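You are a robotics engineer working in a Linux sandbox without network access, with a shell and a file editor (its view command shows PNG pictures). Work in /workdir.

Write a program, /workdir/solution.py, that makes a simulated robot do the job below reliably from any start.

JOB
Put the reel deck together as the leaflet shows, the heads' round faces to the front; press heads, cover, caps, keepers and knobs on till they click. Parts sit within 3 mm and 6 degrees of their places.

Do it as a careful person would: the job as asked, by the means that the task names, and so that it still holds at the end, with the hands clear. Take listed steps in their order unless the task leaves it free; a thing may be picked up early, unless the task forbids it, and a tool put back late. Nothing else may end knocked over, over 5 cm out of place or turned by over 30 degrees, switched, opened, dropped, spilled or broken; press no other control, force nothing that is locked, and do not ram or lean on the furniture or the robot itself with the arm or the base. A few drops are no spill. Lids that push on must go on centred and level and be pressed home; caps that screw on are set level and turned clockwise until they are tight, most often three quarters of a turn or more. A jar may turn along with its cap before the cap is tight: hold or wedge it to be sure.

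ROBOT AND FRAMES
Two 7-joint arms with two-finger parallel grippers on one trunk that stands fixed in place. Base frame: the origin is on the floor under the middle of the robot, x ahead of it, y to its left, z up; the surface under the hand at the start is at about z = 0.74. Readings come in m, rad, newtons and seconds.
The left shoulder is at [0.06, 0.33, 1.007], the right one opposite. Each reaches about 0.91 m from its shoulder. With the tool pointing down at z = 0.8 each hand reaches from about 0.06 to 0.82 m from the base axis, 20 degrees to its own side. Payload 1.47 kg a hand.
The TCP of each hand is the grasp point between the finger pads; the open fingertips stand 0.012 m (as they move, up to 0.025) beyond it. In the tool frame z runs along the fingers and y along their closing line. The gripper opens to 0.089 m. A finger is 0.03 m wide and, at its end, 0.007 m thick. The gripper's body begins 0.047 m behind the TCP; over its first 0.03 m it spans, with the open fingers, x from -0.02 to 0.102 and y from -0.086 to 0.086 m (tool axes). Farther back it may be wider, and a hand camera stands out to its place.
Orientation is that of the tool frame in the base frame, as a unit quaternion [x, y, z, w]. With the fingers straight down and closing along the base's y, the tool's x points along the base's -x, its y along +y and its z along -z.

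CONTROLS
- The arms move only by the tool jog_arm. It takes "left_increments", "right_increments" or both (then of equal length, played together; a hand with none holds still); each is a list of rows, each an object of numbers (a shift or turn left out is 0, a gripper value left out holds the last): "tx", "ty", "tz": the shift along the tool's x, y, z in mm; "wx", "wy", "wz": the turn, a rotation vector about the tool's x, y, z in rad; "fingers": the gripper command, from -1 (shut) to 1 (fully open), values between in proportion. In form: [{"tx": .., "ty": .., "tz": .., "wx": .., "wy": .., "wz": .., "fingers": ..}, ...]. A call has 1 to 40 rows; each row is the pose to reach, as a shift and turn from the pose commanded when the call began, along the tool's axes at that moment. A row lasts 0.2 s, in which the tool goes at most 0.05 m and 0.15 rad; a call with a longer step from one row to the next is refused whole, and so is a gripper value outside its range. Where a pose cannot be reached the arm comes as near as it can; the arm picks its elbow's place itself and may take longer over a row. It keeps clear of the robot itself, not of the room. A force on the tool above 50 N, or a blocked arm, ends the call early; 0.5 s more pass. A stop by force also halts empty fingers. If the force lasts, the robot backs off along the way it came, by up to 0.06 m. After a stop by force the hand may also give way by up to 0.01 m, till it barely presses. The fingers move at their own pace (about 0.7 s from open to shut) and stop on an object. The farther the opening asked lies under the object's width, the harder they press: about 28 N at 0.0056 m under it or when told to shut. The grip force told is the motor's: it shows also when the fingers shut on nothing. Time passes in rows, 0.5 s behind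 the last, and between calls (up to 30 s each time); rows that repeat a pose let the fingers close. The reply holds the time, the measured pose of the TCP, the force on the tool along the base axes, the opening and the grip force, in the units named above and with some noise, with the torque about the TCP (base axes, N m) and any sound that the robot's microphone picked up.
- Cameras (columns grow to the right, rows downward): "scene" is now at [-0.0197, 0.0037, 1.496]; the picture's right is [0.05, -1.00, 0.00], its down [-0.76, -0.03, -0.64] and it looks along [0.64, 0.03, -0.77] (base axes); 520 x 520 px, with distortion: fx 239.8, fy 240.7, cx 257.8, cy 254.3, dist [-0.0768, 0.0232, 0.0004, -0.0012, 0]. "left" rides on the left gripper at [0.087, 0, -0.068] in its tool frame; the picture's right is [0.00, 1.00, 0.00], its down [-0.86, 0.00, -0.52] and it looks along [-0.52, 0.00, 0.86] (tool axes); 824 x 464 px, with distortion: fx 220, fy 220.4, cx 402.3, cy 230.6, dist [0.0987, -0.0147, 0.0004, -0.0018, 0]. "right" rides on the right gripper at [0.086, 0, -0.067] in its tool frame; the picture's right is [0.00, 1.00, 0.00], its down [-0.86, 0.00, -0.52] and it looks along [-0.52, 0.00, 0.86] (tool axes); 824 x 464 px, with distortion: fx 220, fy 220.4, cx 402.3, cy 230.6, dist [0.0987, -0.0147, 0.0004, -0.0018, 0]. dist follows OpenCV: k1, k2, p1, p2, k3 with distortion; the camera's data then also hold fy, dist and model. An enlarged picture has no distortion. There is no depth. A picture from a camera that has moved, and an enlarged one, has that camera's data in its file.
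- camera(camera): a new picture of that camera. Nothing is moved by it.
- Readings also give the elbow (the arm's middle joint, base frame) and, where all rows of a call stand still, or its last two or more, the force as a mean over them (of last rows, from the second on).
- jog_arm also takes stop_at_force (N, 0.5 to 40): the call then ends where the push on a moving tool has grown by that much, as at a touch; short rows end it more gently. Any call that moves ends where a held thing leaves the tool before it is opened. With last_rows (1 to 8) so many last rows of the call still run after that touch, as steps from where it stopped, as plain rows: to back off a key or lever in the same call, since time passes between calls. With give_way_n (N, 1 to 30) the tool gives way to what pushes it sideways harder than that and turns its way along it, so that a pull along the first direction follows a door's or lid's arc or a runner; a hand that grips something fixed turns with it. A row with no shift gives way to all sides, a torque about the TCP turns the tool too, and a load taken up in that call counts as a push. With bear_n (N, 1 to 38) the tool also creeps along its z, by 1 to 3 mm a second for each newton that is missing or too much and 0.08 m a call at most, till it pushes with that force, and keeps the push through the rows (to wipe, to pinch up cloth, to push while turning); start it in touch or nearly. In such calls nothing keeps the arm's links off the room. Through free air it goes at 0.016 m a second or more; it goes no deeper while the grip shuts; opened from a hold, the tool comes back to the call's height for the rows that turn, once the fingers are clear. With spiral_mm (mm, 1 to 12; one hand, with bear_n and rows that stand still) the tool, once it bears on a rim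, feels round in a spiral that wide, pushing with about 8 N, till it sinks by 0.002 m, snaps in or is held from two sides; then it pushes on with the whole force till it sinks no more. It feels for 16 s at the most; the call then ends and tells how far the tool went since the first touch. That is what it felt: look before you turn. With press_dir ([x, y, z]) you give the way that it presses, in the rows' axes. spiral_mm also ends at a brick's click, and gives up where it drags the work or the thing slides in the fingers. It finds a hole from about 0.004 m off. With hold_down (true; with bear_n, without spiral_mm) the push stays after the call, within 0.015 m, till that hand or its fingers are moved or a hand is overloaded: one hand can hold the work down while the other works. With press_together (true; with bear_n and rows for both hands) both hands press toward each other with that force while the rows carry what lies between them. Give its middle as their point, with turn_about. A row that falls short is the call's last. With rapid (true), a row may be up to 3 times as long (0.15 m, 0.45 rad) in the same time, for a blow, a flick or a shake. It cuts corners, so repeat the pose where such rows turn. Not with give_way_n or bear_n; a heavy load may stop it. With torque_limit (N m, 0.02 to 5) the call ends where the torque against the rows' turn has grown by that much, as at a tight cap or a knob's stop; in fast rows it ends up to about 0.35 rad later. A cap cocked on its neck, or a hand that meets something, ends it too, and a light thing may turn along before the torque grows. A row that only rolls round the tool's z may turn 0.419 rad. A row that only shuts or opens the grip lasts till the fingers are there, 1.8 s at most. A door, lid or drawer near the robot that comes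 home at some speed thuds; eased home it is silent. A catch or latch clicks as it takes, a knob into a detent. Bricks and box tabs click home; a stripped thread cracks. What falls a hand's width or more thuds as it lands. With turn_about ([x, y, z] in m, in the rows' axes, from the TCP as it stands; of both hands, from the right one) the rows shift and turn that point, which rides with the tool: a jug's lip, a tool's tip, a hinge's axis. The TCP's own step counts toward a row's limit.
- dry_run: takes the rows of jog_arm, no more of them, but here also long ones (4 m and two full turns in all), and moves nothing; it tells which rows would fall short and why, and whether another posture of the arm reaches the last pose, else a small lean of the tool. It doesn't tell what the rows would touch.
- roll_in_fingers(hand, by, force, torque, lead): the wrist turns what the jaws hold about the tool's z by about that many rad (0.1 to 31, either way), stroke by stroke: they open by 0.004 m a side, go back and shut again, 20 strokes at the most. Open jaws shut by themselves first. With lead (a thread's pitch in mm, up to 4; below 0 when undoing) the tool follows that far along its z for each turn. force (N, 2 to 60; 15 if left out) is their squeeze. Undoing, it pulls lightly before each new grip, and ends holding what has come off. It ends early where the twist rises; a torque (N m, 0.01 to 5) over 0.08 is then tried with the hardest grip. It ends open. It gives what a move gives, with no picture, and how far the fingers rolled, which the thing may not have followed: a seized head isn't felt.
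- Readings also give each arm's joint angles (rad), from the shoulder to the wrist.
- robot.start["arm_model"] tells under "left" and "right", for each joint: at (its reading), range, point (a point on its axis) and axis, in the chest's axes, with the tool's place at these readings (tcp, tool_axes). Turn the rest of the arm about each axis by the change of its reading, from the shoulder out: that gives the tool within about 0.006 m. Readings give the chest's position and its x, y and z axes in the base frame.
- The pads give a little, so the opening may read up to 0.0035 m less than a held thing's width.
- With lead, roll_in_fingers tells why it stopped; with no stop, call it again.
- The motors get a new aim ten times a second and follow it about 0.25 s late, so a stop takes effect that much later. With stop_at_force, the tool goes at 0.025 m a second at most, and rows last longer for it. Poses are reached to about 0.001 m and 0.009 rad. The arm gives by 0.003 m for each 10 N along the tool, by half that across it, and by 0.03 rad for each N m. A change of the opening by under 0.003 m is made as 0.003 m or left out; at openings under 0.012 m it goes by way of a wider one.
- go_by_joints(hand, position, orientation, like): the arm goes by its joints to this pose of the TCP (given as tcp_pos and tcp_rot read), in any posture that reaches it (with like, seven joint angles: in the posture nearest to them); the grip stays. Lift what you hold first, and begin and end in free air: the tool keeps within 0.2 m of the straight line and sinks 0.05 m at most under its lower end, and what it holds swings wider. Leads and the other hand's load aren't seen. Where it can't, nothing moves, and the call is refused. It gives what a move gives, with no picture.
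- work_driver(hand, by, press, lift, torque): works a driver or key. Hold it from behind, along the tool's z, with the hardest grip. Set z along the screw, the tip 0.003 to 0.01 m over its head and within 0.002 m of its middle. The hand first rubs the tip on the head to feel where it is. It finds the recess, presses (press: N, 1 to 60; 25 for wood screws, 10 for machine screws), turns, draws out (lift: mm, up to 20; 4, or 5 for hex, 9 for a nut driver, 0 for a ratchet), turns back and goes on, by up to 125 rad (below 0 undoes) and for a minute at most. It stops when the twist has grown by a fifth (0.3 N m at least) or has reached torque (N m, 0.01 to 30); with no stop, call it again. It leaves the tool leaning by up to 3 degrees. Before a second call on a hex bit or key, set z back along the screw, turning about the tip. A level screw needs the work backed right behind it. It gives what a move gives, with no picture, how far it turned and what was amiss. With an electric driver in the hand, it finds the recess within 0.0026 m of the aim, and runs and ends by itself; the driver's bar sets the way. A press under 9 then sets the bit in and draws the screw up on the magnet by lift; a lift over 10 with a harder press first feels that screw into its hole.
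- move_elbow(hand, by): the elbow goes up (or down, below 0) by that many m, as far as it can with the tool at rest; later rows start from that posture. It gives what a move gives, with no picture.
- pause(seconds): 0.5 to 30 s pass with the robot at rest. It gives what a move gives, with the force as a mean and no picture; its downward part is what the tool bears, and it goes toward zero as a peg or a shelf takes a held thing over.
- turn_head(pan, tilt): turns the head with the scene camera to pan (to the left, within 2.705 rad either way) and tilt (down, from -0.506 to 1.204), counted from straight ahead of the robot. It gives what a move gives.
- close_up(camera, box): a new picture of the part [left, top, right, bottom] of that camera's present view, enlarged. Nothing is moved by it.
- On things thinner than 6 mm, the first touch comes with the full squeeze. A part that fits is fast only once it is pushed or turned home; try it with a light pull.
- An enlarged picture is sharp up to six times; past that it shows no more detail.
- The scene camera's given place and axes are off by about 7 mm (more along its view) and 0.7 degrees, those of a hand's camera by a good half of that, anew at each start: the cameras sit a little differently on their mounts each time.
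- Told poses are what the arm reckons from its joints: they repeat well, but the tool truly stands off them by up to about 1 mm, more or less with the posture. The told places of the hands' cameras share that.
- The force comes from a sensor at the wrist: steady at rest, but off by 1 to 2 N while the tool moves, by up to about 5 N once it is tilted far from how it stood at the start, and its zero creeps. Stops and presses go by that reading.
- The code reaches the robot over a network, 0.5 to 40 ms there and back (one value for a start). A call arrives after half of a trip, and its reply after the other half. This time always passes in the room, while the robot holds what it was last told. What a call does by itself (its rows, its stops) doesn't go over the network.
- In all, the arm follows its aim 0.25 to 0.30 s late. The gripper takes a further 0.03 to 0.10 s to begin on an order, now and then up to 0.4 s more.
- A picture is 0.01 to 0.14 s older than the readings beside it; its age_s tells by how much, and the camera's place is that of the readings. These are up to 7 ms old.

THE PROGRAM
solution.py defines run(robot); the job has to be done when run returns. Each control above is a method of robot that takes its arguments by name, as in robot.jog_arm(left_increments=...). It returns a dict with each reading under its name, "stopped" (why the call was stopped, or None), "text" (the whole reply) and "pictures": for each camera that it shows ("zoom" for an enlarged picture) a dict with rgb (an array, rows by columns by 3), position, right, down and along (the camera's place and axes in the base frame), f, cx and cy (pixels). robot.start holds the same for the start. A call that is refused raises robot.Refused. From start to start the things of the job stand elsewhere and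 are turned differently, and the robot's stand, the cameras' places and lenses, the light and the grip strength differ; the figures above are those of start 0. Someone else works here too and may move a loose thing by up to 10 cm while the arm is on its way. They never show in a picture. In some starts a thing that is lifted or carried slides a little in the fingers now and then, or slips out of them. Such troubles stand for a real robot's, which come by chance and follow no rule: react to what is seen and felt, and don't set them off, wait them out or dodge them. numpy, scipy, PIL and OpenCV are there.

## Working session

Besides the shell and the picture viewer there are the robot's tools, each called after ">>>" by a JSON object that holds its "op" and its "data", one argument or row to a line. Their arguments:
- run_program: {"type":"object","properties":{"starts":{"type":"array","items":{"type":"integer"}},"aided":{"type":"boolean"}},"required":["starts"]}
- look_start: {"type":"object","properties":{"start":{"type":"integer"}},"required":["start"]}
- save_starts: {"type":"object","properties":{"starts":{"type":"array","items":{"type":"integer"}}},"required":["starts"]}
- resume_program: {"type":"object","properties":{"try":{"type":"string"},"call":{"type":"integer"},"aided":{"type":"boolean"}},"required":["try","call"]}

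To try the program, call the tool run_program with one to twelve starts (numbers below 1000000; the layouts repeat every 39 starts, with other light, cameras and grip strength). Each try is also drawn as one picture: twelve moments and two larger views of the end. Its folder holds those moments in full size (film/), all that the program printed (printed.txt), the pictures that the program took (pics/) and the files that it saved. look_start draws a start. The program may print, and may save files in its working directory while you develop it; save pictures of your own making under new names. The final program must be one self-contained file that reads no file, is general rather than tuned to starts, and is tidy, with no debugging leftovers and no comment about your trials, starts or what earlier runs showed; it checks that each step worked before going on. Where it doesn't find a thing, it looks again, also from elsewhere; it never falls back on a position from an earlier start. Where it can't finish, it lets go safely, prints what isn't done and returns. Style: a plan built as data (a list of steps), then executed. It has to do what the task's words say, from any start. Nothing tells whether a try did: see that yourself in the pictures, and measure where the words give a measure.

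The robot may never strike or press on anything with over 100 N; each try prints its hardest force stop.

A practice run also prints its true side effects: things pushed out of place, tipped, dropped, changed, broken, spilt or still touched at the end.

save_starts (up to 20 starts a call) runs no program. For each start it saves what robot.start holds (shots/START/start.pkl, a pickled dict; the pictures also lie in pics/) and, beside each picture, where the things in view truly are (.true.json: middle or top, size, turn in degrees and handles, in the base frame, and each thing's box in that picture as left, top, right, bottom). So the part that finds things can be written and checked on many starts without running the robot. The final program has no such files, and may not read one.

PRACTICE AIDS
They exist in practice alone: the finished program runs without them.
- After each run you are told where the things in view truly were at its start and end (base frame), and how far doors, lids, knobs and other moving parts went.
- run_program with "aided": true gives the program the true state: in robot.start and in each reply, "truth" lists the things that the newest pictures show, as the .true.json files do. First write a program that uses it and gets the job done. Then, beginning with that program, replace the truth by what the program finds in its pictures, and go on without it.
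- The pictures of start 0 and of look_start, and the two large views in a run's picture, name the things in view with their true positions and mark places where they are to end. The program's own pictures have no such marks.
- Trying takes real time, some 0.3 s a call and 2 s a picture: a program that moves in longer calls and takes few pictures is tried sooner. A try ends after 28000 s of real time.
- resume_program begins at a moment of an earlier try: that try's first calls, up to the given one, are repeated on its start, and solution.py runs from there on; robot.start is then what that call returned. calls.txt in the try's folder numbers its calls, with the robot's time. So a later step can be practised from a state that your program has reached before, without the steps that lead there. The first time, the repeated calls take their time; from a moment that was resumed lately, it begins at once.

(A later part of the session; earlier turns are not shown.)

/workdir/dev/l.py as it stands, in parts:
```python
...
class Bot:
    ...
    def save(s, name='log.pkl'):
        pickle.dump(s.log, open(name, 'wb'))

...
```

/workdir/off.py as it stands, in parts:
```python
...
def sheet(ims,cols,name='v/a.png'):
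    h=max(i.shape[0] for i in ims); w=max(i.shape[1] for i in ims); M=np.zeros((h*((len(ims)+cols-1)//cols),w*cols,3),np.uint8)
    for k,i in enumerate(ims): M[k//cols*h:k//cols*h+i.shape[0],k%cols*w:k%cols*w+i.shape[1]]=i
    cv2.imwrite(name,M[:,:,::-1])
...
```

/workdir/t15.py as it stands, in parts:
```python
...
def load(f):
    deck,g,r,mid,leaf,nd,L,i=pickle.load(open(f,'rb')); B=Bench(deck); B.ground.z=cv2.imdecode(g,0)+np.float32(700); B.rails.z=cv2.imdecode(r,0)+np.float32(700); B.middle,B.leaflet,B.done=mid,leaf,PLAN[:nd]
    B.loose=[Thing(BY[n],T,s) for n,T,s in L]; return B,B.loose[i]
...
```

```bash
cd /workdir; cat src/70_work.py
```

```text
# ---------------------------------------------------------------- doing the job

class Cornered(Setback):
    """The hands cannot get at a part."""


# A picture or a plan that cannot be worked out is met like any other setback.
TROUBLES = (Setback, ValueError, IndexError, cv2.error)


class Mover:
    """Takes the hands about over the bench; `load` is the part in the hand, at its pose in the tool's frame."""
    HOVER = 19

    def __init__(self, rig):
        self.rig, self.arms, self.bench, self.load = rig, rig.arms, None, None

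    def bulk(self, arm):
        """Points on the hand and on its load."""
        finger, body = hand_points(10 * int(arm.width / 10))
        points = [finger[::3], body]
        if self.load:
            points.append(apply(self.load.pose, self.load.part.shape.skin[::3]))
        return np.concatenate(points)

    def park(self, arm):
        if not arm.parked:
            self.cross(arm, arm.home)

    def travel(self, arm, goal, width=None):
        for other in self.arms:
            if other is not arm:
                self.park(other)
        if not (self.load and self.carry(arm, goal)):
            self.cross(arm, goal, width)

    def carry(self, arm, goal):
        """Takes the load gently and low over the bench, where a fall would do no harm; tells whether it could."""
        chain, start, relief = arm.chain, arm.aim, self.bench.relief().grown(12)
        relief.z = np.maximum(relief.z, TRAY + 13)
        (last,), (strain,) = chain.solve(goal)
        count = 2 + int(max(apart(start, goal)[0] / 20, np.degrees(np.abs(last - arm.joints).max()) / 6.5))
        postures = np.linspace(arm.joints, last, count)
        way = chain.forward(postures)[0]
        way[:, :3, 3] = np.linspace(start, goal, count)[:, :3, 3]
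        heights = maximum_filter1d(way[:, 2, 3] + self.HOVER - relief.under(way, self.bulk(arm)), 3)
        way[:, 2, 3] = np.minimum(np.maximum.accumulate(heights), np.maximum.accumulate(heights[::-1])[::-1])
        strains = chain.strain(*chain.refine(way, postures, 12))
        log('carry', count, way[:, 2, 3].round(), strains.max())  #D
        if max(strain, strains.max()) > 6:
            return False
        arm.jog(*way, goal, step=25)
        return arm.is_at(goal, 6)

    def cross(self, arm, goal, width=None):
        """Goes straight to a near pose, and else up, across by the joints at the lowest safe height, and down."""
        chain, start, points, relief = arm.chain, arm.aim, self.bulk(arm), self.bench.relief().grown(10)
        (last,), (strain,) = chain.solve(goal)
        if not np.isfinite(strain):
            raise Setback(f'the {arm.side} arm cannot reach where it should go')
        far, turned_by = apart(start, goal)
        if far < 130 and turned_by < 40 and np.abs(last - arm.joints).max() < 1:
            if relief.under(between(start, goal, 8), points).min() > 4:
                return arm.jog(goal, width=width)
        up, over = (shift(z=max(0, 8 - relief.under([T], points)[0])) @ T for T in (start, goal))
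        levels = np.arange(min(up[2, 3], over[2, 3]), 1130, 15)
        for margin, back, level in product((20,) if self.load else (40, 20), (0, 70, 140), levels):
            leave, arrive = (shift(-back, 0, max(0, level - T[2, 3])) @ T for T in (up, over))
            if relief.under(between(up, leave, 6) + between(over, arrive, 6), points).min() < 6:
                continue
            ends, miss = chain.refine(np.array([leave, arrive]), [arm.joints, last])
            if miss.max() < 1 and ends[:, 3].min() > 0.5 and relief.under(chain.sweep(*ends), points).min() > margin:
                if apart(start, leave)[0] > 1 or width is not None:
                    arm.jog(up, leave, width=width)
                arm.swing_to(ends[1])
                return arm.jog(over, goal) if apart(arrive, goal)[0] > 1 else None
        raise Setback(f'the {arm.side} hand has no free way')

    def view(self, arm, points, distance, tilt=20, yaw=None, width=None):
        """A picture of the points by a hand's camera, from as near to this tilt and yaw as is free."""
        point, relief = np.mean(points, axis=0), self.bench.relief().grown(11)
        yaws, tilts = np.array(list(product(range(0, 360, 15), range(-20, 61, 10)))).T
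        hands = np.array([arm.facing(point, distance, tool(*way)) for way in zip(yaws, tilts)])
        off_yaw = np.abs((yaws - (heading(arm.pose[:, 0]) if yaw is None else yaw) + 180) % 360 - 180)
        cost = arm.ease(hands, relief) + np.abs(tilts - tilt) / 20 + off_yaw / (300 if yaw is None else 30)
        cost[relief.under(hands, self.bulk(arm)) < 25] = np.inf
        sight = point + np.linspace(0.2, 1, 20)[:, None] * ((hands @ arm.mount)[:, None, :3, 3] - point)
        cost += 3 * (sight[..., 2] < relief.at(sight)).any(1)
        if not np.isfinite(cost.min()):
            raise Setback(f'the {arm.side} hand cannot look there')
        self.travel(arm, hands[cost.argmin()], width)
        return arm.look(points)


class Scout(Mover):
    """Finds the deck and the parts, and learns how the cameras sit on their mounts."""
    HEAD_TURNS = ((0, 0.85), (0.25, 0.95), (-0.25, 0.95))
    DECK_VIEWS = ((100, 10), (50, 40), (-20, 25), (-90, 10), (-160, 5))
    DECK_PATCHES = [(x, y, 0) for y in (170, 57, -57, -170) for x in (-72, 72)]

    def __init__(self, rig):
        super().__init__(rig)
        self.lenience = 0.

    def overview(self, points):
        return self.rig.scene.take(Camera.told(self.rig.scene.lens), points)

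    def tile_views(self):
        return [self.overview(tile + np.c_[oblong(250, 290), np.zeros(4)]) for tile in self.bench.tiles]

    def see_deck(self):
        """A wide picture of the table, and the deck's pose in it."""
        for head in (None, *self.HEAD_TURNS):
            if head:
                self.rig.call('turn_head', pan=head[0], tilt=head[1])
                self.rig.scene.lens = self.rig.call('camera', camera='scene')['pictures']['scene']
            wide = self.overview(np.c_[oblong(520, 760, (650, 0)), [DECK_TOP] * 4])
            deck = find_deck(wide)
            if deck is not None:
                return wide, deck
        raise Setback('the deck is not to be seen')

    def calibrate(self, arm):
        """Finds the deck in views from all round, and the first time also how the hand's camera sits."""
        deck, camera = self.bench.deck, arm.camera
        corners = apply(deck, np.c_[oblong(200, 290, (-15, 0)), np.zeros(4)])
        pictures = [self.view(arm, corners, 250, tilt, arm.sign * yaw) for yaw, tilt in self.DECK_VIEWS]
        if not camera.calibrated:
            camera.white = plate_colour(pictures, deck)
        for picture in pictures:
            picture.behind(self.bench.mounted(deck), deck[:3, 3], 200).white = np.float32(camera.white)
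        deck = shift(*deck[:2, 3], DECK_TOP) @ turn(z=heading(deck[:, 0]))
        sigma = np.r_[np.repeat([6, 1], 3) * (0.01 if camera.calibrated else 1), 20, 20, 0.02, 0.03, 0.03, 2]
        fix, deck, support = align(pictures, deck, camera.fix, sigma)
        log('deck', pz(deck))  #D
        if support < 0.3:
            raise Setback(f'the {arm.side} camera does not make out the deck')
        camera.fix, camera.calibrated, arm.deck, self.bench.deck = fix, True, deck, deck

    def prepare(self):
        for arm in self.arms:
            if self.bench:
                self.park(arm)
            else:
                arm.swing_to(arm.chain.solve(arm.home)[0][0])
        wide, deck = self.see_deck()
        self.bench, scene = Bench(deck), self.rig.scene
        scene.white = plate_colour([wide], deck)
        tiles = self.tile_views()
        self.bench.find_furniture(wide, tiles)
        for arm in self.arms:
            self.calibrate(arm)
        central, deck = [wide, *tiles[2:8]], self.bench.deck
        sigma = (7, 7, 10, 1, 1, 1)
        fix, _, _ = align([wide], deck, scene.fix, np.r_[sigma, [0.01] * 6])
        x, support = fit(lambda x: [(picture, picture.told @ moved(fix, x), DECK, deck) for picture in central],
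                         sigma, (3, 2, 1.5, 1, 1))
        log('scene', pz(moved(fix, x)), support)  #D
        if support > 0.3:
            scene.fix = moved(fix, x)
        for picture in (wide, *tiles):
            picture.pose = picture.told @ scene.fix
        self.bench.find_furniture(wide, tiles)
        self.survey(tiles)

    def survey(self, tiles=None):
        """Finds all parts that are not mounted yet with the scene camera."""
        bench = self.bench
        if not tiles:
            for arm in self.arms:
                self.park(arm)
            tiles = self.tile_views()
            if any(arm.deck is None for arm in self.arms):
                with suppress(Setback):
                    deck = self.see_deck()[1]
                    bench.deck = deck @ turn(z=180 * (deck[:3, 0] @ bench.deck[:3, 0] < 0))
            for arm in self.arms:
                if arm.deck is None:
                    self.calibrate(arm)
        bench.survey(tiles)
        for picture, tile in zip(tiles, bench.tiles):
            bench.find_rails(picture, tile, 270)
        log('survey', pz(bench.deck), *['\n      %s %.2f t%d %s' % (t.part.name, t.score, t.tilt, t.middle.round()) for t in bench.loose])  #D

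    def leads(self, part):
        """Places where a part may be: where it seemed to be, then on and around the deck, then all over the table."""
        bench = self.bench
        yield from [thing for thing in bench.loose if thing.part is part and not thing.sure]
        patches = apply(bench.deck, self.DECK_PATCHES)
        for centres, radius, seek in ((patches, 95, bench.traces), (bench.tiles, 160, bench.spots)):
            finds = []
            for centre in centres:
                with suppress(Setback):
                    arm, centre = self.arms[int(centre[1] < bench.middle[1])], np.r_[centre[:2], bench.floor(centre)]
                    picture = self.view(arm, around(centre, radius), 130 + radius, 30)
                    finds += bench.finds(picture, part, seek(picture, part, centre, radius)[:8])
            log('comb', *['%.2f t%d %s' % (t.score, t.tilt, t.middle.round()) for t in bench.assign(finds, [part] * 4)])  #D
            yield from bench.assign(finds, [part] * 4)

    def comb(self, part):
        """Follows leads with the hands' cameras while a part is lacking; if all fail, it asks less next time."""
        bench, leads = self.bench, self.leads(part)
        while bench.lacks(part) and (thing := next(leads, None)):
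            bench.loose += [thing] * (thing not in bench.loose)
            try:
                self.study(thing)
            except Setback:
                bench.loose.remove(thing)
        if not any(thing.part is part for thing in bench.loose):
            self.lenience += 0.1
            bench.doubted.clear()

    def locate(self, step):
        """The loose parts that would do for a step: the surest ones, the nearest first."""
        things = [thing for thing in self.bench.loose if thing.part is step.part]
        if not things:
            raise Setback(f'no {step.part.name} is to be seen')
        things = [thing for thing in things if thing.sure] or things
        return sorted(things, key=lambda thing: np.linalg.norm(thing.middle - apply(self.bench.deck, step.seat)))

    def study(self, thing):
        """Looks at a loose part from close by and enters how it lies; gives the pictures."""
        bench, part = self.bench, thing.part
        side = thing.middle[1] - bench.middle[1] + sum(100 * arm.sign for arm in self.arms if not arm.parked)
        arm, radius = self.arms[int(side < 0)], max(70, part.shape.radius + 25)
        aim = thing
        bench.doubted.append(thing)
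        for _ in range(2):
            pictures = [self.view(arm, around(aim.middle, radius), 120 + radius, width=part.width + 2 * GAP)]
            guesses = [guess for guess in bench.recognise(pictures[0], thing, aim, radius) if guess.score > 0.38]
            log('guesses', *['%.2f/%d' % (g.score, g.tilt) for g in guesses])  #D
            if not guesses:
                raise Setback(f'the {part.name} is not where it was seen')
            if np.linalg.norm(guesses[0].middle - aim.middle) < radius - part.shape.radius - 5:
                break
            aim = guesses[0]
        first = guesses[0]
        if first.tilt > 7 or first.score < 0.65 or not bench.on_flat(first):
            end_on = heading(first.pose[:, 2]) if part in HEADS and first.tilt > 45 else None
            pictures.append(self.view(arm, around(first.middle, part.shape.radius + 25), 110 + radius, -10, end_on))
            if bench.on_deck(first.middle):
                guesses = [bench.sound(*pictures, thing, guess) for guess in guesses]
        found = bench.refine(pictures, thing, guesses[0].lookalikes() + guesses[1:])
        if found.merit < 1.35 and len(pictures) > 1:
            guesses = found.lookalikes() + [thing] + bench.recognise(pictures[1], thing, found, radius)
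            found = bench.refine(pictures, thing, guesses)
        log('study', found.score, found.tilt, found.middle, found.middle - thing.middle, 'sup', found.support, 'clash', bench.clashes(found), truth(self.rig, part, found.pose))  #D
        if not bench.bears_out(pictures, thing, found, (0.9 if thing.sure else 1.2) - self.lenience):
            raise Setback(f'what was seen is no {part.name}')
        thing.pose, thing.score = bench.levelled(found).pose, max(found.score, 0.6)
        bench.update_near(pictures[0], thing, radius)
        bench.doubted.pop()
        return pictures


class Fitter(Scout):
    """Picks the parts up, turns them over where needed, and mounts them."""
    SETBACKS, STOPS, SPIRALS = 12, 12, (2.5, 3.5, 5)

    def __init__(self, rig):
        super().__init__(rig)
        self.move, self.grip, self.spot = None, 0., None

    def hand_at(self, pose, rise=0.):
        """The tool's pose that has the load so far over a pose."""
        return shift(z=rise) @ pose @ inv(self.load.pose)

    def height_over(self, pose):
        return (self.move.arm.pose - self.hand_at(pose))[2, 3]

    def holding(self):
        return self.load is not None and self.move.arm.width > 5

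    def check_load(self):
        if abs(self.move.arm.width - self.grip) > 3:
            raise Setback(f'the {self.load.part.name} is no longer held as it was')

    def sticks(self, rise):
        """Draws the load up with care; tells whether something held it back."""
        arm = self.move.arm
        arm.jog(shift(z=0.5) @ arm.pose)
        return arm.feel_to(shift(z=rise) @ arm.aim, 6, step=2)

    def is_caught(self):
        """Whether the load is held from both sides, as it is on a pin or in a socket."""
        arm, middle = self.move.arm, shift(z=0.8) @ self.move.arm.pose
        arm.jog(middle, rest=1)
        for side in (1, -1):
            met = arm.feel_to(middle @ shift(y=4.5 * side), 4, step=0.75)
            arm.jog(middle)
            if not met:
< truncated lines 294-302 >
...lanner(GAP / 2))
            if not move and part.shape.radius < 25:
                move = planner(GAP / 2, endwise=True).aside()
            if not move:
                dump(self.bench, thing)  #D
                raise Cornered(f'there is no way to take the {part.name} to its place')
            arm, grasp = move.arm, move.start @ move.hold
            log('plan', arm.side, desc(grasp), '->', desc(move.end @ move.hold), 'hold', move.hold[:3, 3], 'lift', move.lift, move.mounts)  #D
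            tips = apply(grasp, hand_points(part.width)[0])
            rise = apply(thing.pose, part.shape.skin)[:, 2].max() - tips[:, 2].min()
            back = unit(UP - grasp[2, 1] * grasp[:3, 1])
            self.travel(arm, shift(*back * (rise + 18)) @ grasp, move.opening)
            picture = arm.look(around(thing.middle, part.shape.radius + 12))
            pictures.append(picture)
            seen = self.bench.refine(pictures, thing, Thing(part, move.start).lookalikes())
            if any(other.camera is not arm.camera for other in pictures):
                seen = self.bench.refine([own for own in pictures if own.camera is arm.camera], thing, [seen])
            log('hover', rated([picture], part, seen.pose).score, seen.tilt, seen.middle - thing.middle, pz(self.bench.levelled(seen).pose @ inv(move.start))[3:])  #D
            if rated([picture], part, seen.pose).score < 0.3:
                pictures = self.study(thing)
                continue
            thing.pose = self.bench.levelled(seen).pose
            far, turned_by = apart(thing.pose @ shift(z=part.height / 2), move.start @ shift(z=part.height / 2))
            if far < 2.5 and turned_by < 5:
                return move._replace(start=thing.pose), back * (rise + 3)
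        raise Setback(f'the {part.name} is not seen clearly')

    def pick(self, thing, choose, shake):
        self.move, clear = self.approach(thing, choose, shake)
        arm, part, hold, grasp = self.move.arm, thing.part, self.move.hold, self.move.start @ self.move.hold
        arm.reach(shift(*clear) @ grasp)
        if arm.feel_to(grasp, 5, step=3) and apart(arm.pose, grasp)[0] > 1.5:
            raise Setback(f'the fingers met something on their way to the {part.name}')
        log('at grasp', arm.pose[:3, 3] - grasp[:3, 3])  #D
        arm.jog(width=0)
        self.load, self.grip = Thing(part, inv(arm.pose) @ self.move.start), arm.width
        self.load.pose[1, 3] = inv(hold)[1, 3]
        if not -3.7 < arm.width - span(part, inv(hold))[1] < (3.4 if part is COVER else 2):
            self.bench.doubted += [thing] * (not self.holding())
            self.let_go()
            raise Setback(f'the {part.name} is not properly between the fingers')
        self.bench.loose.remove(thing)
        if not self.bench.on_deck(thing.middle):
            arm.jog(shift(*clear) @ arm.aim, step=12)
        elif self.sticks(clear[2]):
            self.bench.doubted.append(thing)
            self.let_go()
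            raise Setback(f'the {part.name} does not come off the deck')

    def take(self, thing, step, shake):
        """Picks a part up for a step; if it is cornered, shoves it free or else picks up a neighbour."""
        try:
            self.pick(thing, lambda planner: planner.best(step), shake)
        except Cornered:
            stroke = Planner(self.bench, self.arms, thing, shake).stroke()
            if stroke:
                self.sweep(stroke)
                raise
            others = [other for other in self.bench.loose if other is not thing]
            gaps = [np.linalg.norm(other.middle - thing.middle) - other.part.shape.radius for other in others]
            if min(gaps, default=np.inf) > thing.part.shape.radius + 60:
                raise
            self.pick(others[np.argmin(gaps + 15 * shake * np.random.rand(len(gaps)))], Planner.aside, shake)

    def sweep(self, stroke):
        """Makes a light stroke with the shut fingers; where they come down on something, they drag it along."""
        arm, start, travel, _ = stroke
        log('shove', arm.side, desc(start), travel)  #D
        self.travel(arm, shift(z=30) @ start, 0)
        if arm.feel_to(start, 3, step=2):
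            arm.jog(shift(z=-2.5 * arm.GIVE) @ arm.aim)
        arm.feel_to(shift(*travel) @ arm.aim, 14 if self.bench.on_deck(start[:3, 3]) else 7, step=2)
        arm.jog(shift(z=30) @ arm.aim, step=10)

    def see_load(self, also):
        """Enters how the load sits in the fingers; gives the picture, which shows some other points too."""
        arm, part = self.move.arm, self.load.part
        skin = apply(arm.pose @ self.load.pose, part.shape.skin)
        picture = arm.look(np.r_[also, skin, skin - self.HOVER * UP, around(skin.mean(0), 28)])
        self.check_load()
        pose = in_fingers(picture, part, picture.hand @ self.load.pose)
        log('held', pz(self.load.pose), truth(self.rig, part, pose))  #D
        self.load.pose = inv(picture.hand) @ pose
        picture.own.append((part.shape, pose))
        return picture

    def see_seat(self, picture, step):
        """The deck's pose as a picture shows it at the pin or socket of a step."""
        arm, top = self.move.arm, shift(*step.seat[:2], step.entry)
        pin = arm.deck @ top
        picture.behind(self.bench.mounted(arm.deck), pin[:3, 3], 150)
        log('edges', len(picture.outline(DECK, arm.deck)[0]))  #D
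        if len(picture.outline(DECK, arm.deck)[0]) < 40:
            return arm.deck
        x, support = fit(lambda x: [(picture, picture.pose, DECK, moved(pin, x) @ inv(top))],
                         (1.5, 1.5, 1.5, 0.4, 0.4, 0.4), (2.5, 1.5, 1, 0.6, 0.4, 0.4))
        seen, = picture.on_level(picture.project(pin[:3, 3] + x[:3]), pin[2, 3])
        log('seat', seen - pin[:3, 3], x, support)  #D
        if support < 0.2:
            arm.deck = None
            raise Setback('the deck is not where it was seen')
        return placed(pin, seen) @ inv(top)

    def let_go(self):
        """Opens the fingers, wide where there is room, and draws them off."""
        arm, part, width = self.move.arm, self.load.part, int(self.grip + 1)
        roomy = self.bench.relief().grown(5).under([arm.pose], hand_points(width, 3 * GAP)[0])[0] > -2
        arm.jog(width=width + (6 if roomy else 2) * GAP, rest=1)
        self.load = None
        arm.jog(shift(z=part.height + 12) @ arm.aim, step=10)

    def set_down(self, pose, lift=0.):
        """Leaves the load on the table at a pose, lowered till it touches unless the hand has to stay higher."""
        arm, part = self.move.arm, self.load.part
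        self.travel(arm, self.hand_at(pose, lift + self.HOVER))
        arm.feel_to(self.hand_at(pose, lift - 0.5 if lift > 0.5 else -4), 4, step=1.3)
        log('set down', arm.pose[:3, 3] - self.hand_at(pose)[:3, 3])  #D
        thing = Thing(part, arm.pose @ self.load.pose)
        self.let_go()
        self.bench.loose.append(thing)

    def line_up(self, step):
        """Holds the load a little over its pin or socket; gives the pose in which it will be seated."""
        arm, rise = self.move.arm, step.entry - step.seat[2] + self.HOVER
        seat = arm.deck @ self.spot
        for _ in range(3):
            self.travel(arm, self.hand_at(seat, rise))
            picture = self.see_load(around(seat[:3, 3], max(45, step.part.shape.radius + 15)))
            seat = self.see_seat(picture, step) @ self.spot
            if np.linalg.norm((arm.pose - self.hand_at(seat))[:2, 3]) < 4 and self.height_over(seat) > rise - 15:
                break
        arm.reach(self.hand_at(seat, min(rise, self.height_over(seat))))
        return seat

    def thread(self, step):
        """Threads the load on, feeling round for the way where it doesn't go at once; gives its height."""
        arm, part, entry, clicks = self.move.arm, step.part, step.entry - step.seat[2], self.rig.clicks
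        low = self.move.lift if self.move.lift > 0.5 else -1
        threaded = (entry + max(low, 4 if part in HEADS else 1)) / 2

        def is_deep():
            return self.height_over(seat) < (threaded if self.holding() else entry - 3)

        def is_loose():
            return self.holding() and self.rig.clicks == clicks

        for again, spiral in enumerate(self.SPIRALS):
            seat = self.line_up(step)
            if not arm.feel_to(self.hand_at(seat, entry + 4), 4, step=3):
                arm.feel_to(self.hand_at(seat, low), 4)
            log('foot', arm.pose[:3, 3] - self.hand_at(seat)[:3, 3])  #D
            if is_loose() and (again and part.clicks or not is_deep()):
                arm.press(18 if part.clicks else 10, spiral_mm=spiral)
                log('spiralled', arm.pose[:3, 3] - self.hand_at(seat)[:3, 3])  #D
            seems_on = is_deep() and np.linalg.norm((arm.pose - self.hand_at(seat))[:2, 3]) < spiral + 2
            if seems_on and part.clicks and is_loose():
                arm.press(20, give_way_n=4)
                log('pressed', self.height_over(seat), self.rig.clicks - clicks)  #D
            if self.rig.clicks > clicks or seems_on and not (part.clicks and self.holding()):
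                return self.height_over(seat)
            self.check_load()
            if self.is_caught() or self.sticks(max(entry + self.HOVER - self.height_over(seat), 10)):
                log('caught')  #D
                return self.height_over(seat)
        arm.deck = None
        raise Setback(f'the {part.name} does not go on')

    def push(self, step, risen):
        """Presses on a part with the lowest spot of the fingertips; gives its height over its seat."""
        arm, part = self.move.arm, step.part
        width, slope = 0 if part.clicks else 12, arm.aim[2, 0]
        tip = apply(placed(arm.aim, 0), [-15 * np.sign(slope) * (abs(slope) > 0.08), 0, fingertip(width)])
        home = placed(arm.aim, apply(arm.deck, step.seat) + UP * part.height - tip)
        arm.jog(shift(z=8) @ arm.aim, width=width)
        arm.reach(shift(z=np.clip(risen, 0, step.entry - step.seat[2]) + 5) @ home)
        if arm.feel_to(shift(z=-4) @ home, 4):
            arm.press(35 if part.clicks else 10)
        risen = (arm.pose - home)[2, 3]
        arm.jog(shift(z=15) @ arm.pose)
        log('proud', risen, self.rig.clicks)  #D
        return risen

    def drive_home(self, step, risen, seen_on=False):
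        """Pushes on a part till it clicks; the feel of its height will do if it has no click or was seen in place."""
        clicks, by_feel = self.rig.clicks, seen_on or not step.part.clicks
        for _ in range(3):
            risen = self.push(step, risen)
            if self.rig.clicks > clicks or not step.part.clicks and abs(risen) < 1.8:
                return
            if risen < -1.8:
                break
        if risen < -1.8:
            self.spot = None
        if abs(risen) > 1.8 or not by_feel:
            self.move.arm.deck = None
            raise Setback(f'the {step.part.name} does not go home')

    def mount(self, step):
        """Puts the load on its seat, and makes sure by the click or by touch that it is home."""
        clicks, self.spot = self.rig.clicks, inv(self.bench.deck) @ self.move.end
        risen = self.thread(step)
        self.let_go()
        if not (self.rig.clicks > clicks if step.part.clicks else abs(risen) < 1.8):
            self.drive_home(step, risen)

    def left_on_pin(self, step):
        """Whether a part sits on its pin or socket although its mounting went wrong; if so, it is driven home."""
        arm, part, entry = self.move.arm, step.part, step.entry - step.seat[2]
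        seat = arm.deck @ self.spot
        picture = self.view(arm, around(seat[:3, 3] + UP * entry, part.shape.radius + 35), 150 + part.shape.radius)
        picture.behind(self.bench.mounted(arm.deck), seat[:3, 3], 60)
        _, pose = search(picture.coarse(seat[:3, 3], 0.7), part.shape, [seat], np.arange(entry)[:, None] * UP)[0]
        pose, support = fit_pose([picture], part.shape, pose, sigma=(0.7, 0.7, 1, 2, 2, 2))
        found = rated([picture], part, pose)
        log('on pin', found.score, support, (found.pose - seat)[:3, 3])  #D
        if found.score + 0.6 * support < 0.7:
            self.spot = None
            return False
        self.bench.loose = [thing for thing in self.bench.loose if not thing.overlaps(found)]
        self.travel(arm, shift(z=entry + part.height + 15) @ seat @ self.move.hold)
        self.drive_home(step, (found.pose - seat)[2, 3], seen_on=True)
        return True

    def recover(self):
        """Puts back what is still held, and gets the hand clear."""
        if self.holding():
            with suppress(Setback):
                if not self.sticks(20):
                    self.set_down(self.move.start)
        if self.load:
            self.let_go()

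    def carry_out(self, step):
        """Does one step of the plan; after a setback it looks the table over anew and tries again."""
        setbacks, stale, self.spot, self.lenience = 0, False, None, 0.
        for _ in range(self.SETBACKS + self.STOPS):
            clicks = self.rig.clicks
            try:
                if stale:
                    self.survey()
                    if self.spot is not None and self.left_on_pin(step):
                        return
                    self.comb(step.part)
                stale, things = False, self.locate(step)
                self.take(things[setbacks // 3 % len(things)], step, 0.7 * np.clip(setbacks - 1, 0, 3))
                if self.move.mounts:
                    return self.mount(step)
                self.set_down(self.move.end, self.move.lift)
            except TROUBLES:
                log('SETBACK', *([sys.exception()] if isinstance(sys.exception(), Setback) else ['CRASH', traceback.format_exc()]))  #D
                setbacks, stale = setbacks + 1, True
                with suppress(*TROUBLES):
                    self.recover()
                if step.part.clicks and self.spot is not None and self.rig.clicks > clicks:
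                    return
                if setbacks == self.SETBACKS or self.lenience > 0.35:
                    raise
        raise Setback(f'the {step.part.name} does not come to lie so that it can be mounted')

    def finish(self):
        for action in (self.recover, *(partial(self.park, arm) for arm in self.arms if self.bench)):
            with suppress(*TROUBLES):
                action()


def run(robot):
    fitter, to_do = Fitter(Rig(robot)), list(PLAN)
    try:
        try:
            fitter.prepare()
        except TROUBLES:
            fitter.prepare()
        while to_do:
            log('=====', to_do[0].part.name, to_do[0].seat, 'cpu %.0f' % time.process_time())  #D
            fitter.carry_out(to_do[0])
            fitter.bench.done.append(to_do.pop(0))
    except TROUBLES as trouble:
        print(f'Stopped: {trouble}. Not mounted: {", ".join(step.part.name for step in to_do)}.')
    else:
        print('The reel deck is put together.')
    fitter.finish()
```

```bash
cd /workdir; cat > sheet.py <<'E'
"""python sheet.py RUN first last [size] -> v/a.png: the zoom pictures in a range of picture numbers"""
import sys, glob, os, json
from PIL import Image, ImageDraw
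run, a, b = sys.argv[1], int(sys.argv[2]), int(sys.argv[3])
S = int(sys.argv[4]) if len(sys.argv) > 4 else 300
out = sys.argv[5] if len(sys.argv) > 5 else 'v/a.png'
fs = []
for f in sorted(glob.glob(f'runs/{run}/pics/*_zoom.png')):
    n = int(os.path.basename(f).split('_')[0])
    if a <= n <= b and json.load(open(f[:-3] + 'json'))['position'][2] < 1.35:
        fs.append((n, f))
cols = max(1, 1500 // S)
rows = -(-len(fs) // cols)
im = Image.new('RGB', (cols * S, rows * S))
for k, (n, f) in enumerate(fs):
    p = Image.open(f).convert('RGB'); p.thumbnail((S, S))
    ImageDraw.Draw(p).text((3, 3), str(n), fill=(255, 255, 0))
    im.paste(p, (k % cols * S, k // cols * S))
im.save(out); print(len(fs), [n for n, _ in fs])
E
ls runs/034_start29/pics | grep png | tr '\n' ' '; python sheet.py 034_start29 55 400 250
```

```text
000_left.png 000_right.png 000_scene.png 004_zoom.png 005_zoom.png 006_zoom.png 007_zoom.png 008_zoom.png 009_zoom.png 010_zoom.png 011_zoom.png 012_zoom.png 013_zoom.png 014_zoom.png 019_zoom.png 023_zoom.png 026_zoom.png 030_zoom.png 033_zoom.png 040_zoom.png 043_zoom.png 047_zoom.png 050_zoom.png 054_zoom.png 059_zoom.png 063_zoom.png 073_zoom.png 086_zoom.png 089_zoom.png 095_zoom.png 112_zoom.png 115_zoom.png 119_zoom.png 135_zoom.png 140_zoom.png 150_zoom.png 151_zoom.png 152_zoom.png 153_zoom.png 154_zoom.png 155_zoom.png 156_zoom.png 157_zoom.png 158_zoom.png 159_zoom.png 163_zoom.png 166_zoom.png 171_zoom.png 174_zoom.png 178_zoom.png 186_zoom.png 199_zoom.png 202_zoom.png 206_zoom.png 215_zoom.png 216_zoom.png 217_zoom.png 218_zoom.png 219_zoom.png 220_zoom.png 221_zoom.png 222_zoom.png 223_zoom.png 224_zoom.png 229_zoom.png 232_zoom.png 236_zoom.png 248_zoom.png 252_zoom.png 255_zoom.png 270_zoom.png 276_zoom.png 284_zoom.png 296_zoom.png 299_zoom.png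 302_zoom.png 307_zoom.png 319_zoom.png 322_zoom.png 330_zoom.png 357_zoom.png 360_zoom.png 366_zoom.png 380_zoom.png 388_zoom.png 396_zoom.png 409_zoom.png 414_zoom.png 421_zoom.png 431_zoom.png 437_zoom.png 445_zoom.png 455_zoom.png 458_zoom.png 466_zoom.png 477_zoom.png 482_zoom.png 485_zoom.png 487_zoom.png 488_zoom.png 489_zoom.png 490_zoom.png 491_zoom.png 492_zoom.png 493_zoom.png 494_zoom.png 495_zoom.png 496_zoom.png 501_zoom.png 506_zoom.png 513_zoom.png 524_zoom.png 527_zoom.png 533_zoom.png 541_zoom.png 552_zoom.png 555_zoom.png 562_zoom.png 574_zoom.png 577_zoom.png 584_zoom.png 596_zoom.png 599_zoom.png 606_zoom.png 618_zoom.png 621_zoom.png 629_zoom.png 640_zoom.png 645_zoom.png 652_zoom.png 666_zoom.png 669_zoom.png 674_zoom.png 688_zoom.png 691_zoom.png 699_zoom.png 711_zoom.png 714_zoom.png 721_zoom.png 732_zoom.png 736_zoom.png 741_zoom.png 753_zoom.png 760_zoom.png 768_zoom.png 42 [59, 63, 73, 86, 89, 95, 112, 115, 119, 135, 140, 163, 166, 171, 174, 178, 186, 199, 202, 206, 229, 232, 236, 248, 252, 255, 270, 276, 284, 296, 299, 302, 307, 319, 322, 330, 357, 360, 366, 380, 388, 396]
```

View /workdir/v/a.png

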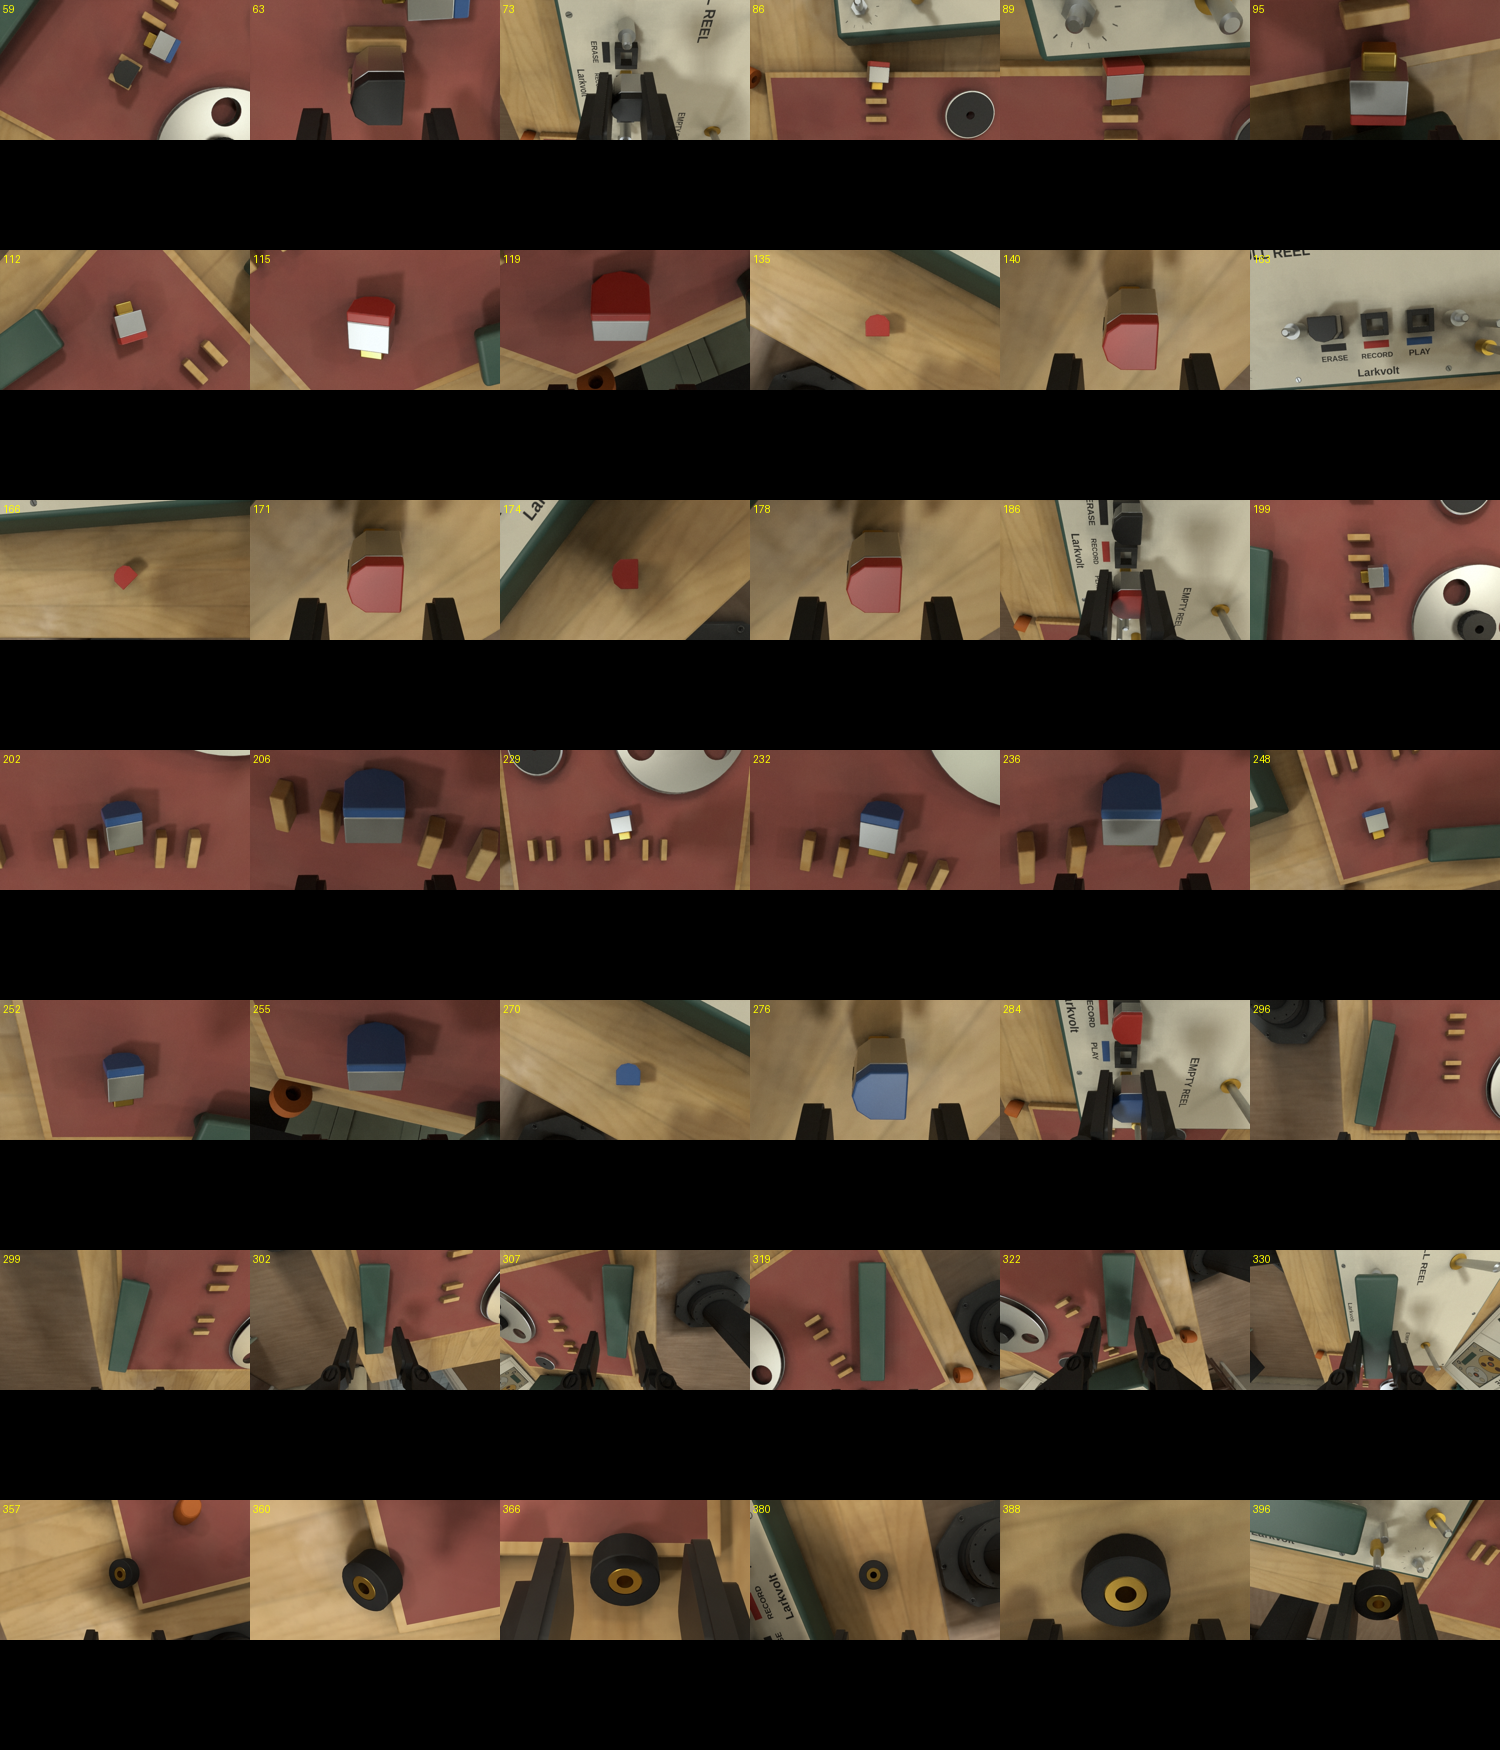

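```bash
cd /workdir; ls runs/034_start26/film; python - <<'E'
from PIL import Image
import glob
for s in (26,):
    for f in sorted(glob.glob(f'runs/034_start{s}/film/*')): print(f, Image.open(f).size if f.endswith(('png','jpg')) else '')
E
cat > lineup.py <<'E'
"""python lineup.py RUN... -> v/a.png: per run, the hand pictures taken over the deck with a load (by the calls' pattern)"""
import sys, glob, os, json
from PIL import Image, ImageDraw
def pics(run):
    calls = [l.split()[3] for l in open(f'runs/{run}/calls.txt')]
    files = sorted(glob.glob(f'runs/{run}/pics/*_zoom.png'), key=lambda f: int(os.path.basename(f).split('_')[0]))
    idx = [i for i, c in enumerate(calls) if c == 'close_up']
    assert len(idx) == len(files), (len(idx), len(files))
    return calls, list(zip(idx, files))
if __name__ == '__main__':
    W, H, rows = 375, 211, []
    for run in sys.argv[1:]:
        calls, ps = pics(run)
        rows.append([(i + 1, f) for i, f in ps if calls[i - 4:i] == ['jog_arm'] * 4 and json.load(open(f[:-3] + 'json'))['position'][2] < 1.35][:4])
    im = Image.new('RGB', (4 * W, len(rows) * H))
    for r, row in enumerate(rows):
        for k, (n, f) in enumerate(row):
            p = Image.open(f).convert('RGB'); p.thumbnail((W, H))
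            ImageDraw.Draw(p).text((3, 3), f'{sys.argv[1 + r]} call {n}', fill=(255, 0, 255))
            im.paste(p, (k * W, r * H))
    im.save('v/a.png')
E
python lineup.py 034_start26 034_start27 034_start28 034_start29
```

```text
00_0s.png
01_23s.png
02_88s.png
03_121s.png
04_156s.png
05_227s.png
06_321s.png
07_405s.png
08_500s.png
09_620s.png
10_808s.png
11_972s.png
runs/034_start26/film/00_0s.png (640, 400)
runs/034_start26/film/01_23s.png (640, 400)
runs/034_start26/film/02_88s.png (640, 400)
runs/034_start26/film/03_121s.png (640, 400)
runs/034_start26/film/04_156s.png (640, 400)
runs/034_start26/film/05_227s.png (640, 400)
runs/034_start26/film/06_321s.png (640, 400)
runs/034_start26/film/07_405s.png (640, 400)
runs/034_start26/film/08_500s.png (640, 400)
runs/034_start26/film/09_620s.png (640, 400)
runs/034_start26/film/10_808s.png (640, 400)
runs/034_start26/film/11_972s.png (640, 400)
```

View /workdir/v/a.png

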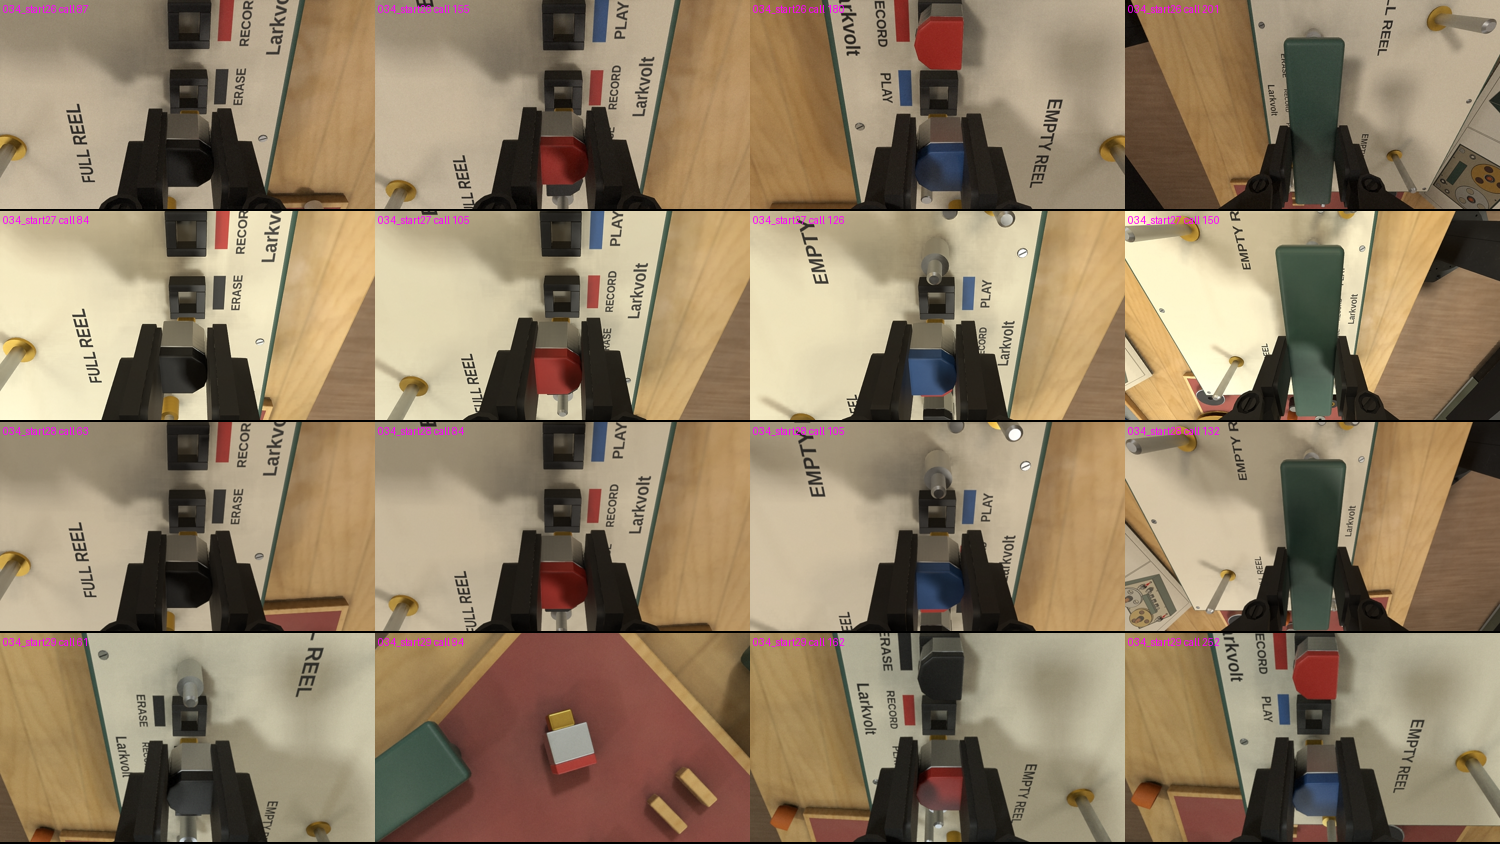

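```bash
cd /workdir; cat > setb.py <<'E'
"""python setb.py RUN... -> v/a.png: the hand pictures before and after each new survey"""
import sys, json
from PIL import Image, ImageDraw
from lineup import pics
W, H, rows = 250, 141, []
ab = {'go_by_joints': 'G', 'jog_arm': 'j', 'close_up': 'c'}
for run in sys.argv[1:]:
    calls, ps = pics(run)
    hand = [(i, f) for i, f in ps if json.load(open(f[:-3] + 'json'))['position'][2] < 1.35]
    s = ''.join(ab.get(c, '?') for c in calls)
    starts = [i for i in range(20, len(s)) if s[i:i + 8] == 'c' * 8 and s[i - 1] != 'c']
    print(run, 'surveys at calls', [i + 1 for i in starts])
    for i in starts:
        print('   ', s[i - 30:i])
        rows.append((run, [p for p in hand if p[0] < i][-3:] + [p for p in hand if p[0] > i][:3]))
if rows:
    im = Image.new('RGB', (6 * W, len(rows) * H))
    for r, (run, row) in enumerate(rows):
        for k, (n, f) in enumerate(row):
            p = Image.open(f).convert('RGB'); p.thumbnail((W, H))
            ImageDraw.Draw(p).text((3, 3), f'{run[-7:]} call {n + 1}', fill=(255, 0, 255))
            im.paste(p, (k * W, r * H))
    im.save('v/a.png')
E
python setb.py 034_start26 034_start27 034_start28 034_start29
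```

```text
034_start26 surveys at calls []
034_start27 surveys at calls []
034_start28 surveys at calls [195]
    jcjjjjjjjjcjjjjjjGjjcjGjjcjjcG
034_start29 surveys at calls [128, 188, 446]
    jjcjjjjjjjjjjGjjcjGjjcjjjjjjjG
    jjjjcjjjjjjjGjjcGjcjjcjjjjjjjG
    jjcjjjjjjcjjjjjjjGjjcjGjjcjjcG
```

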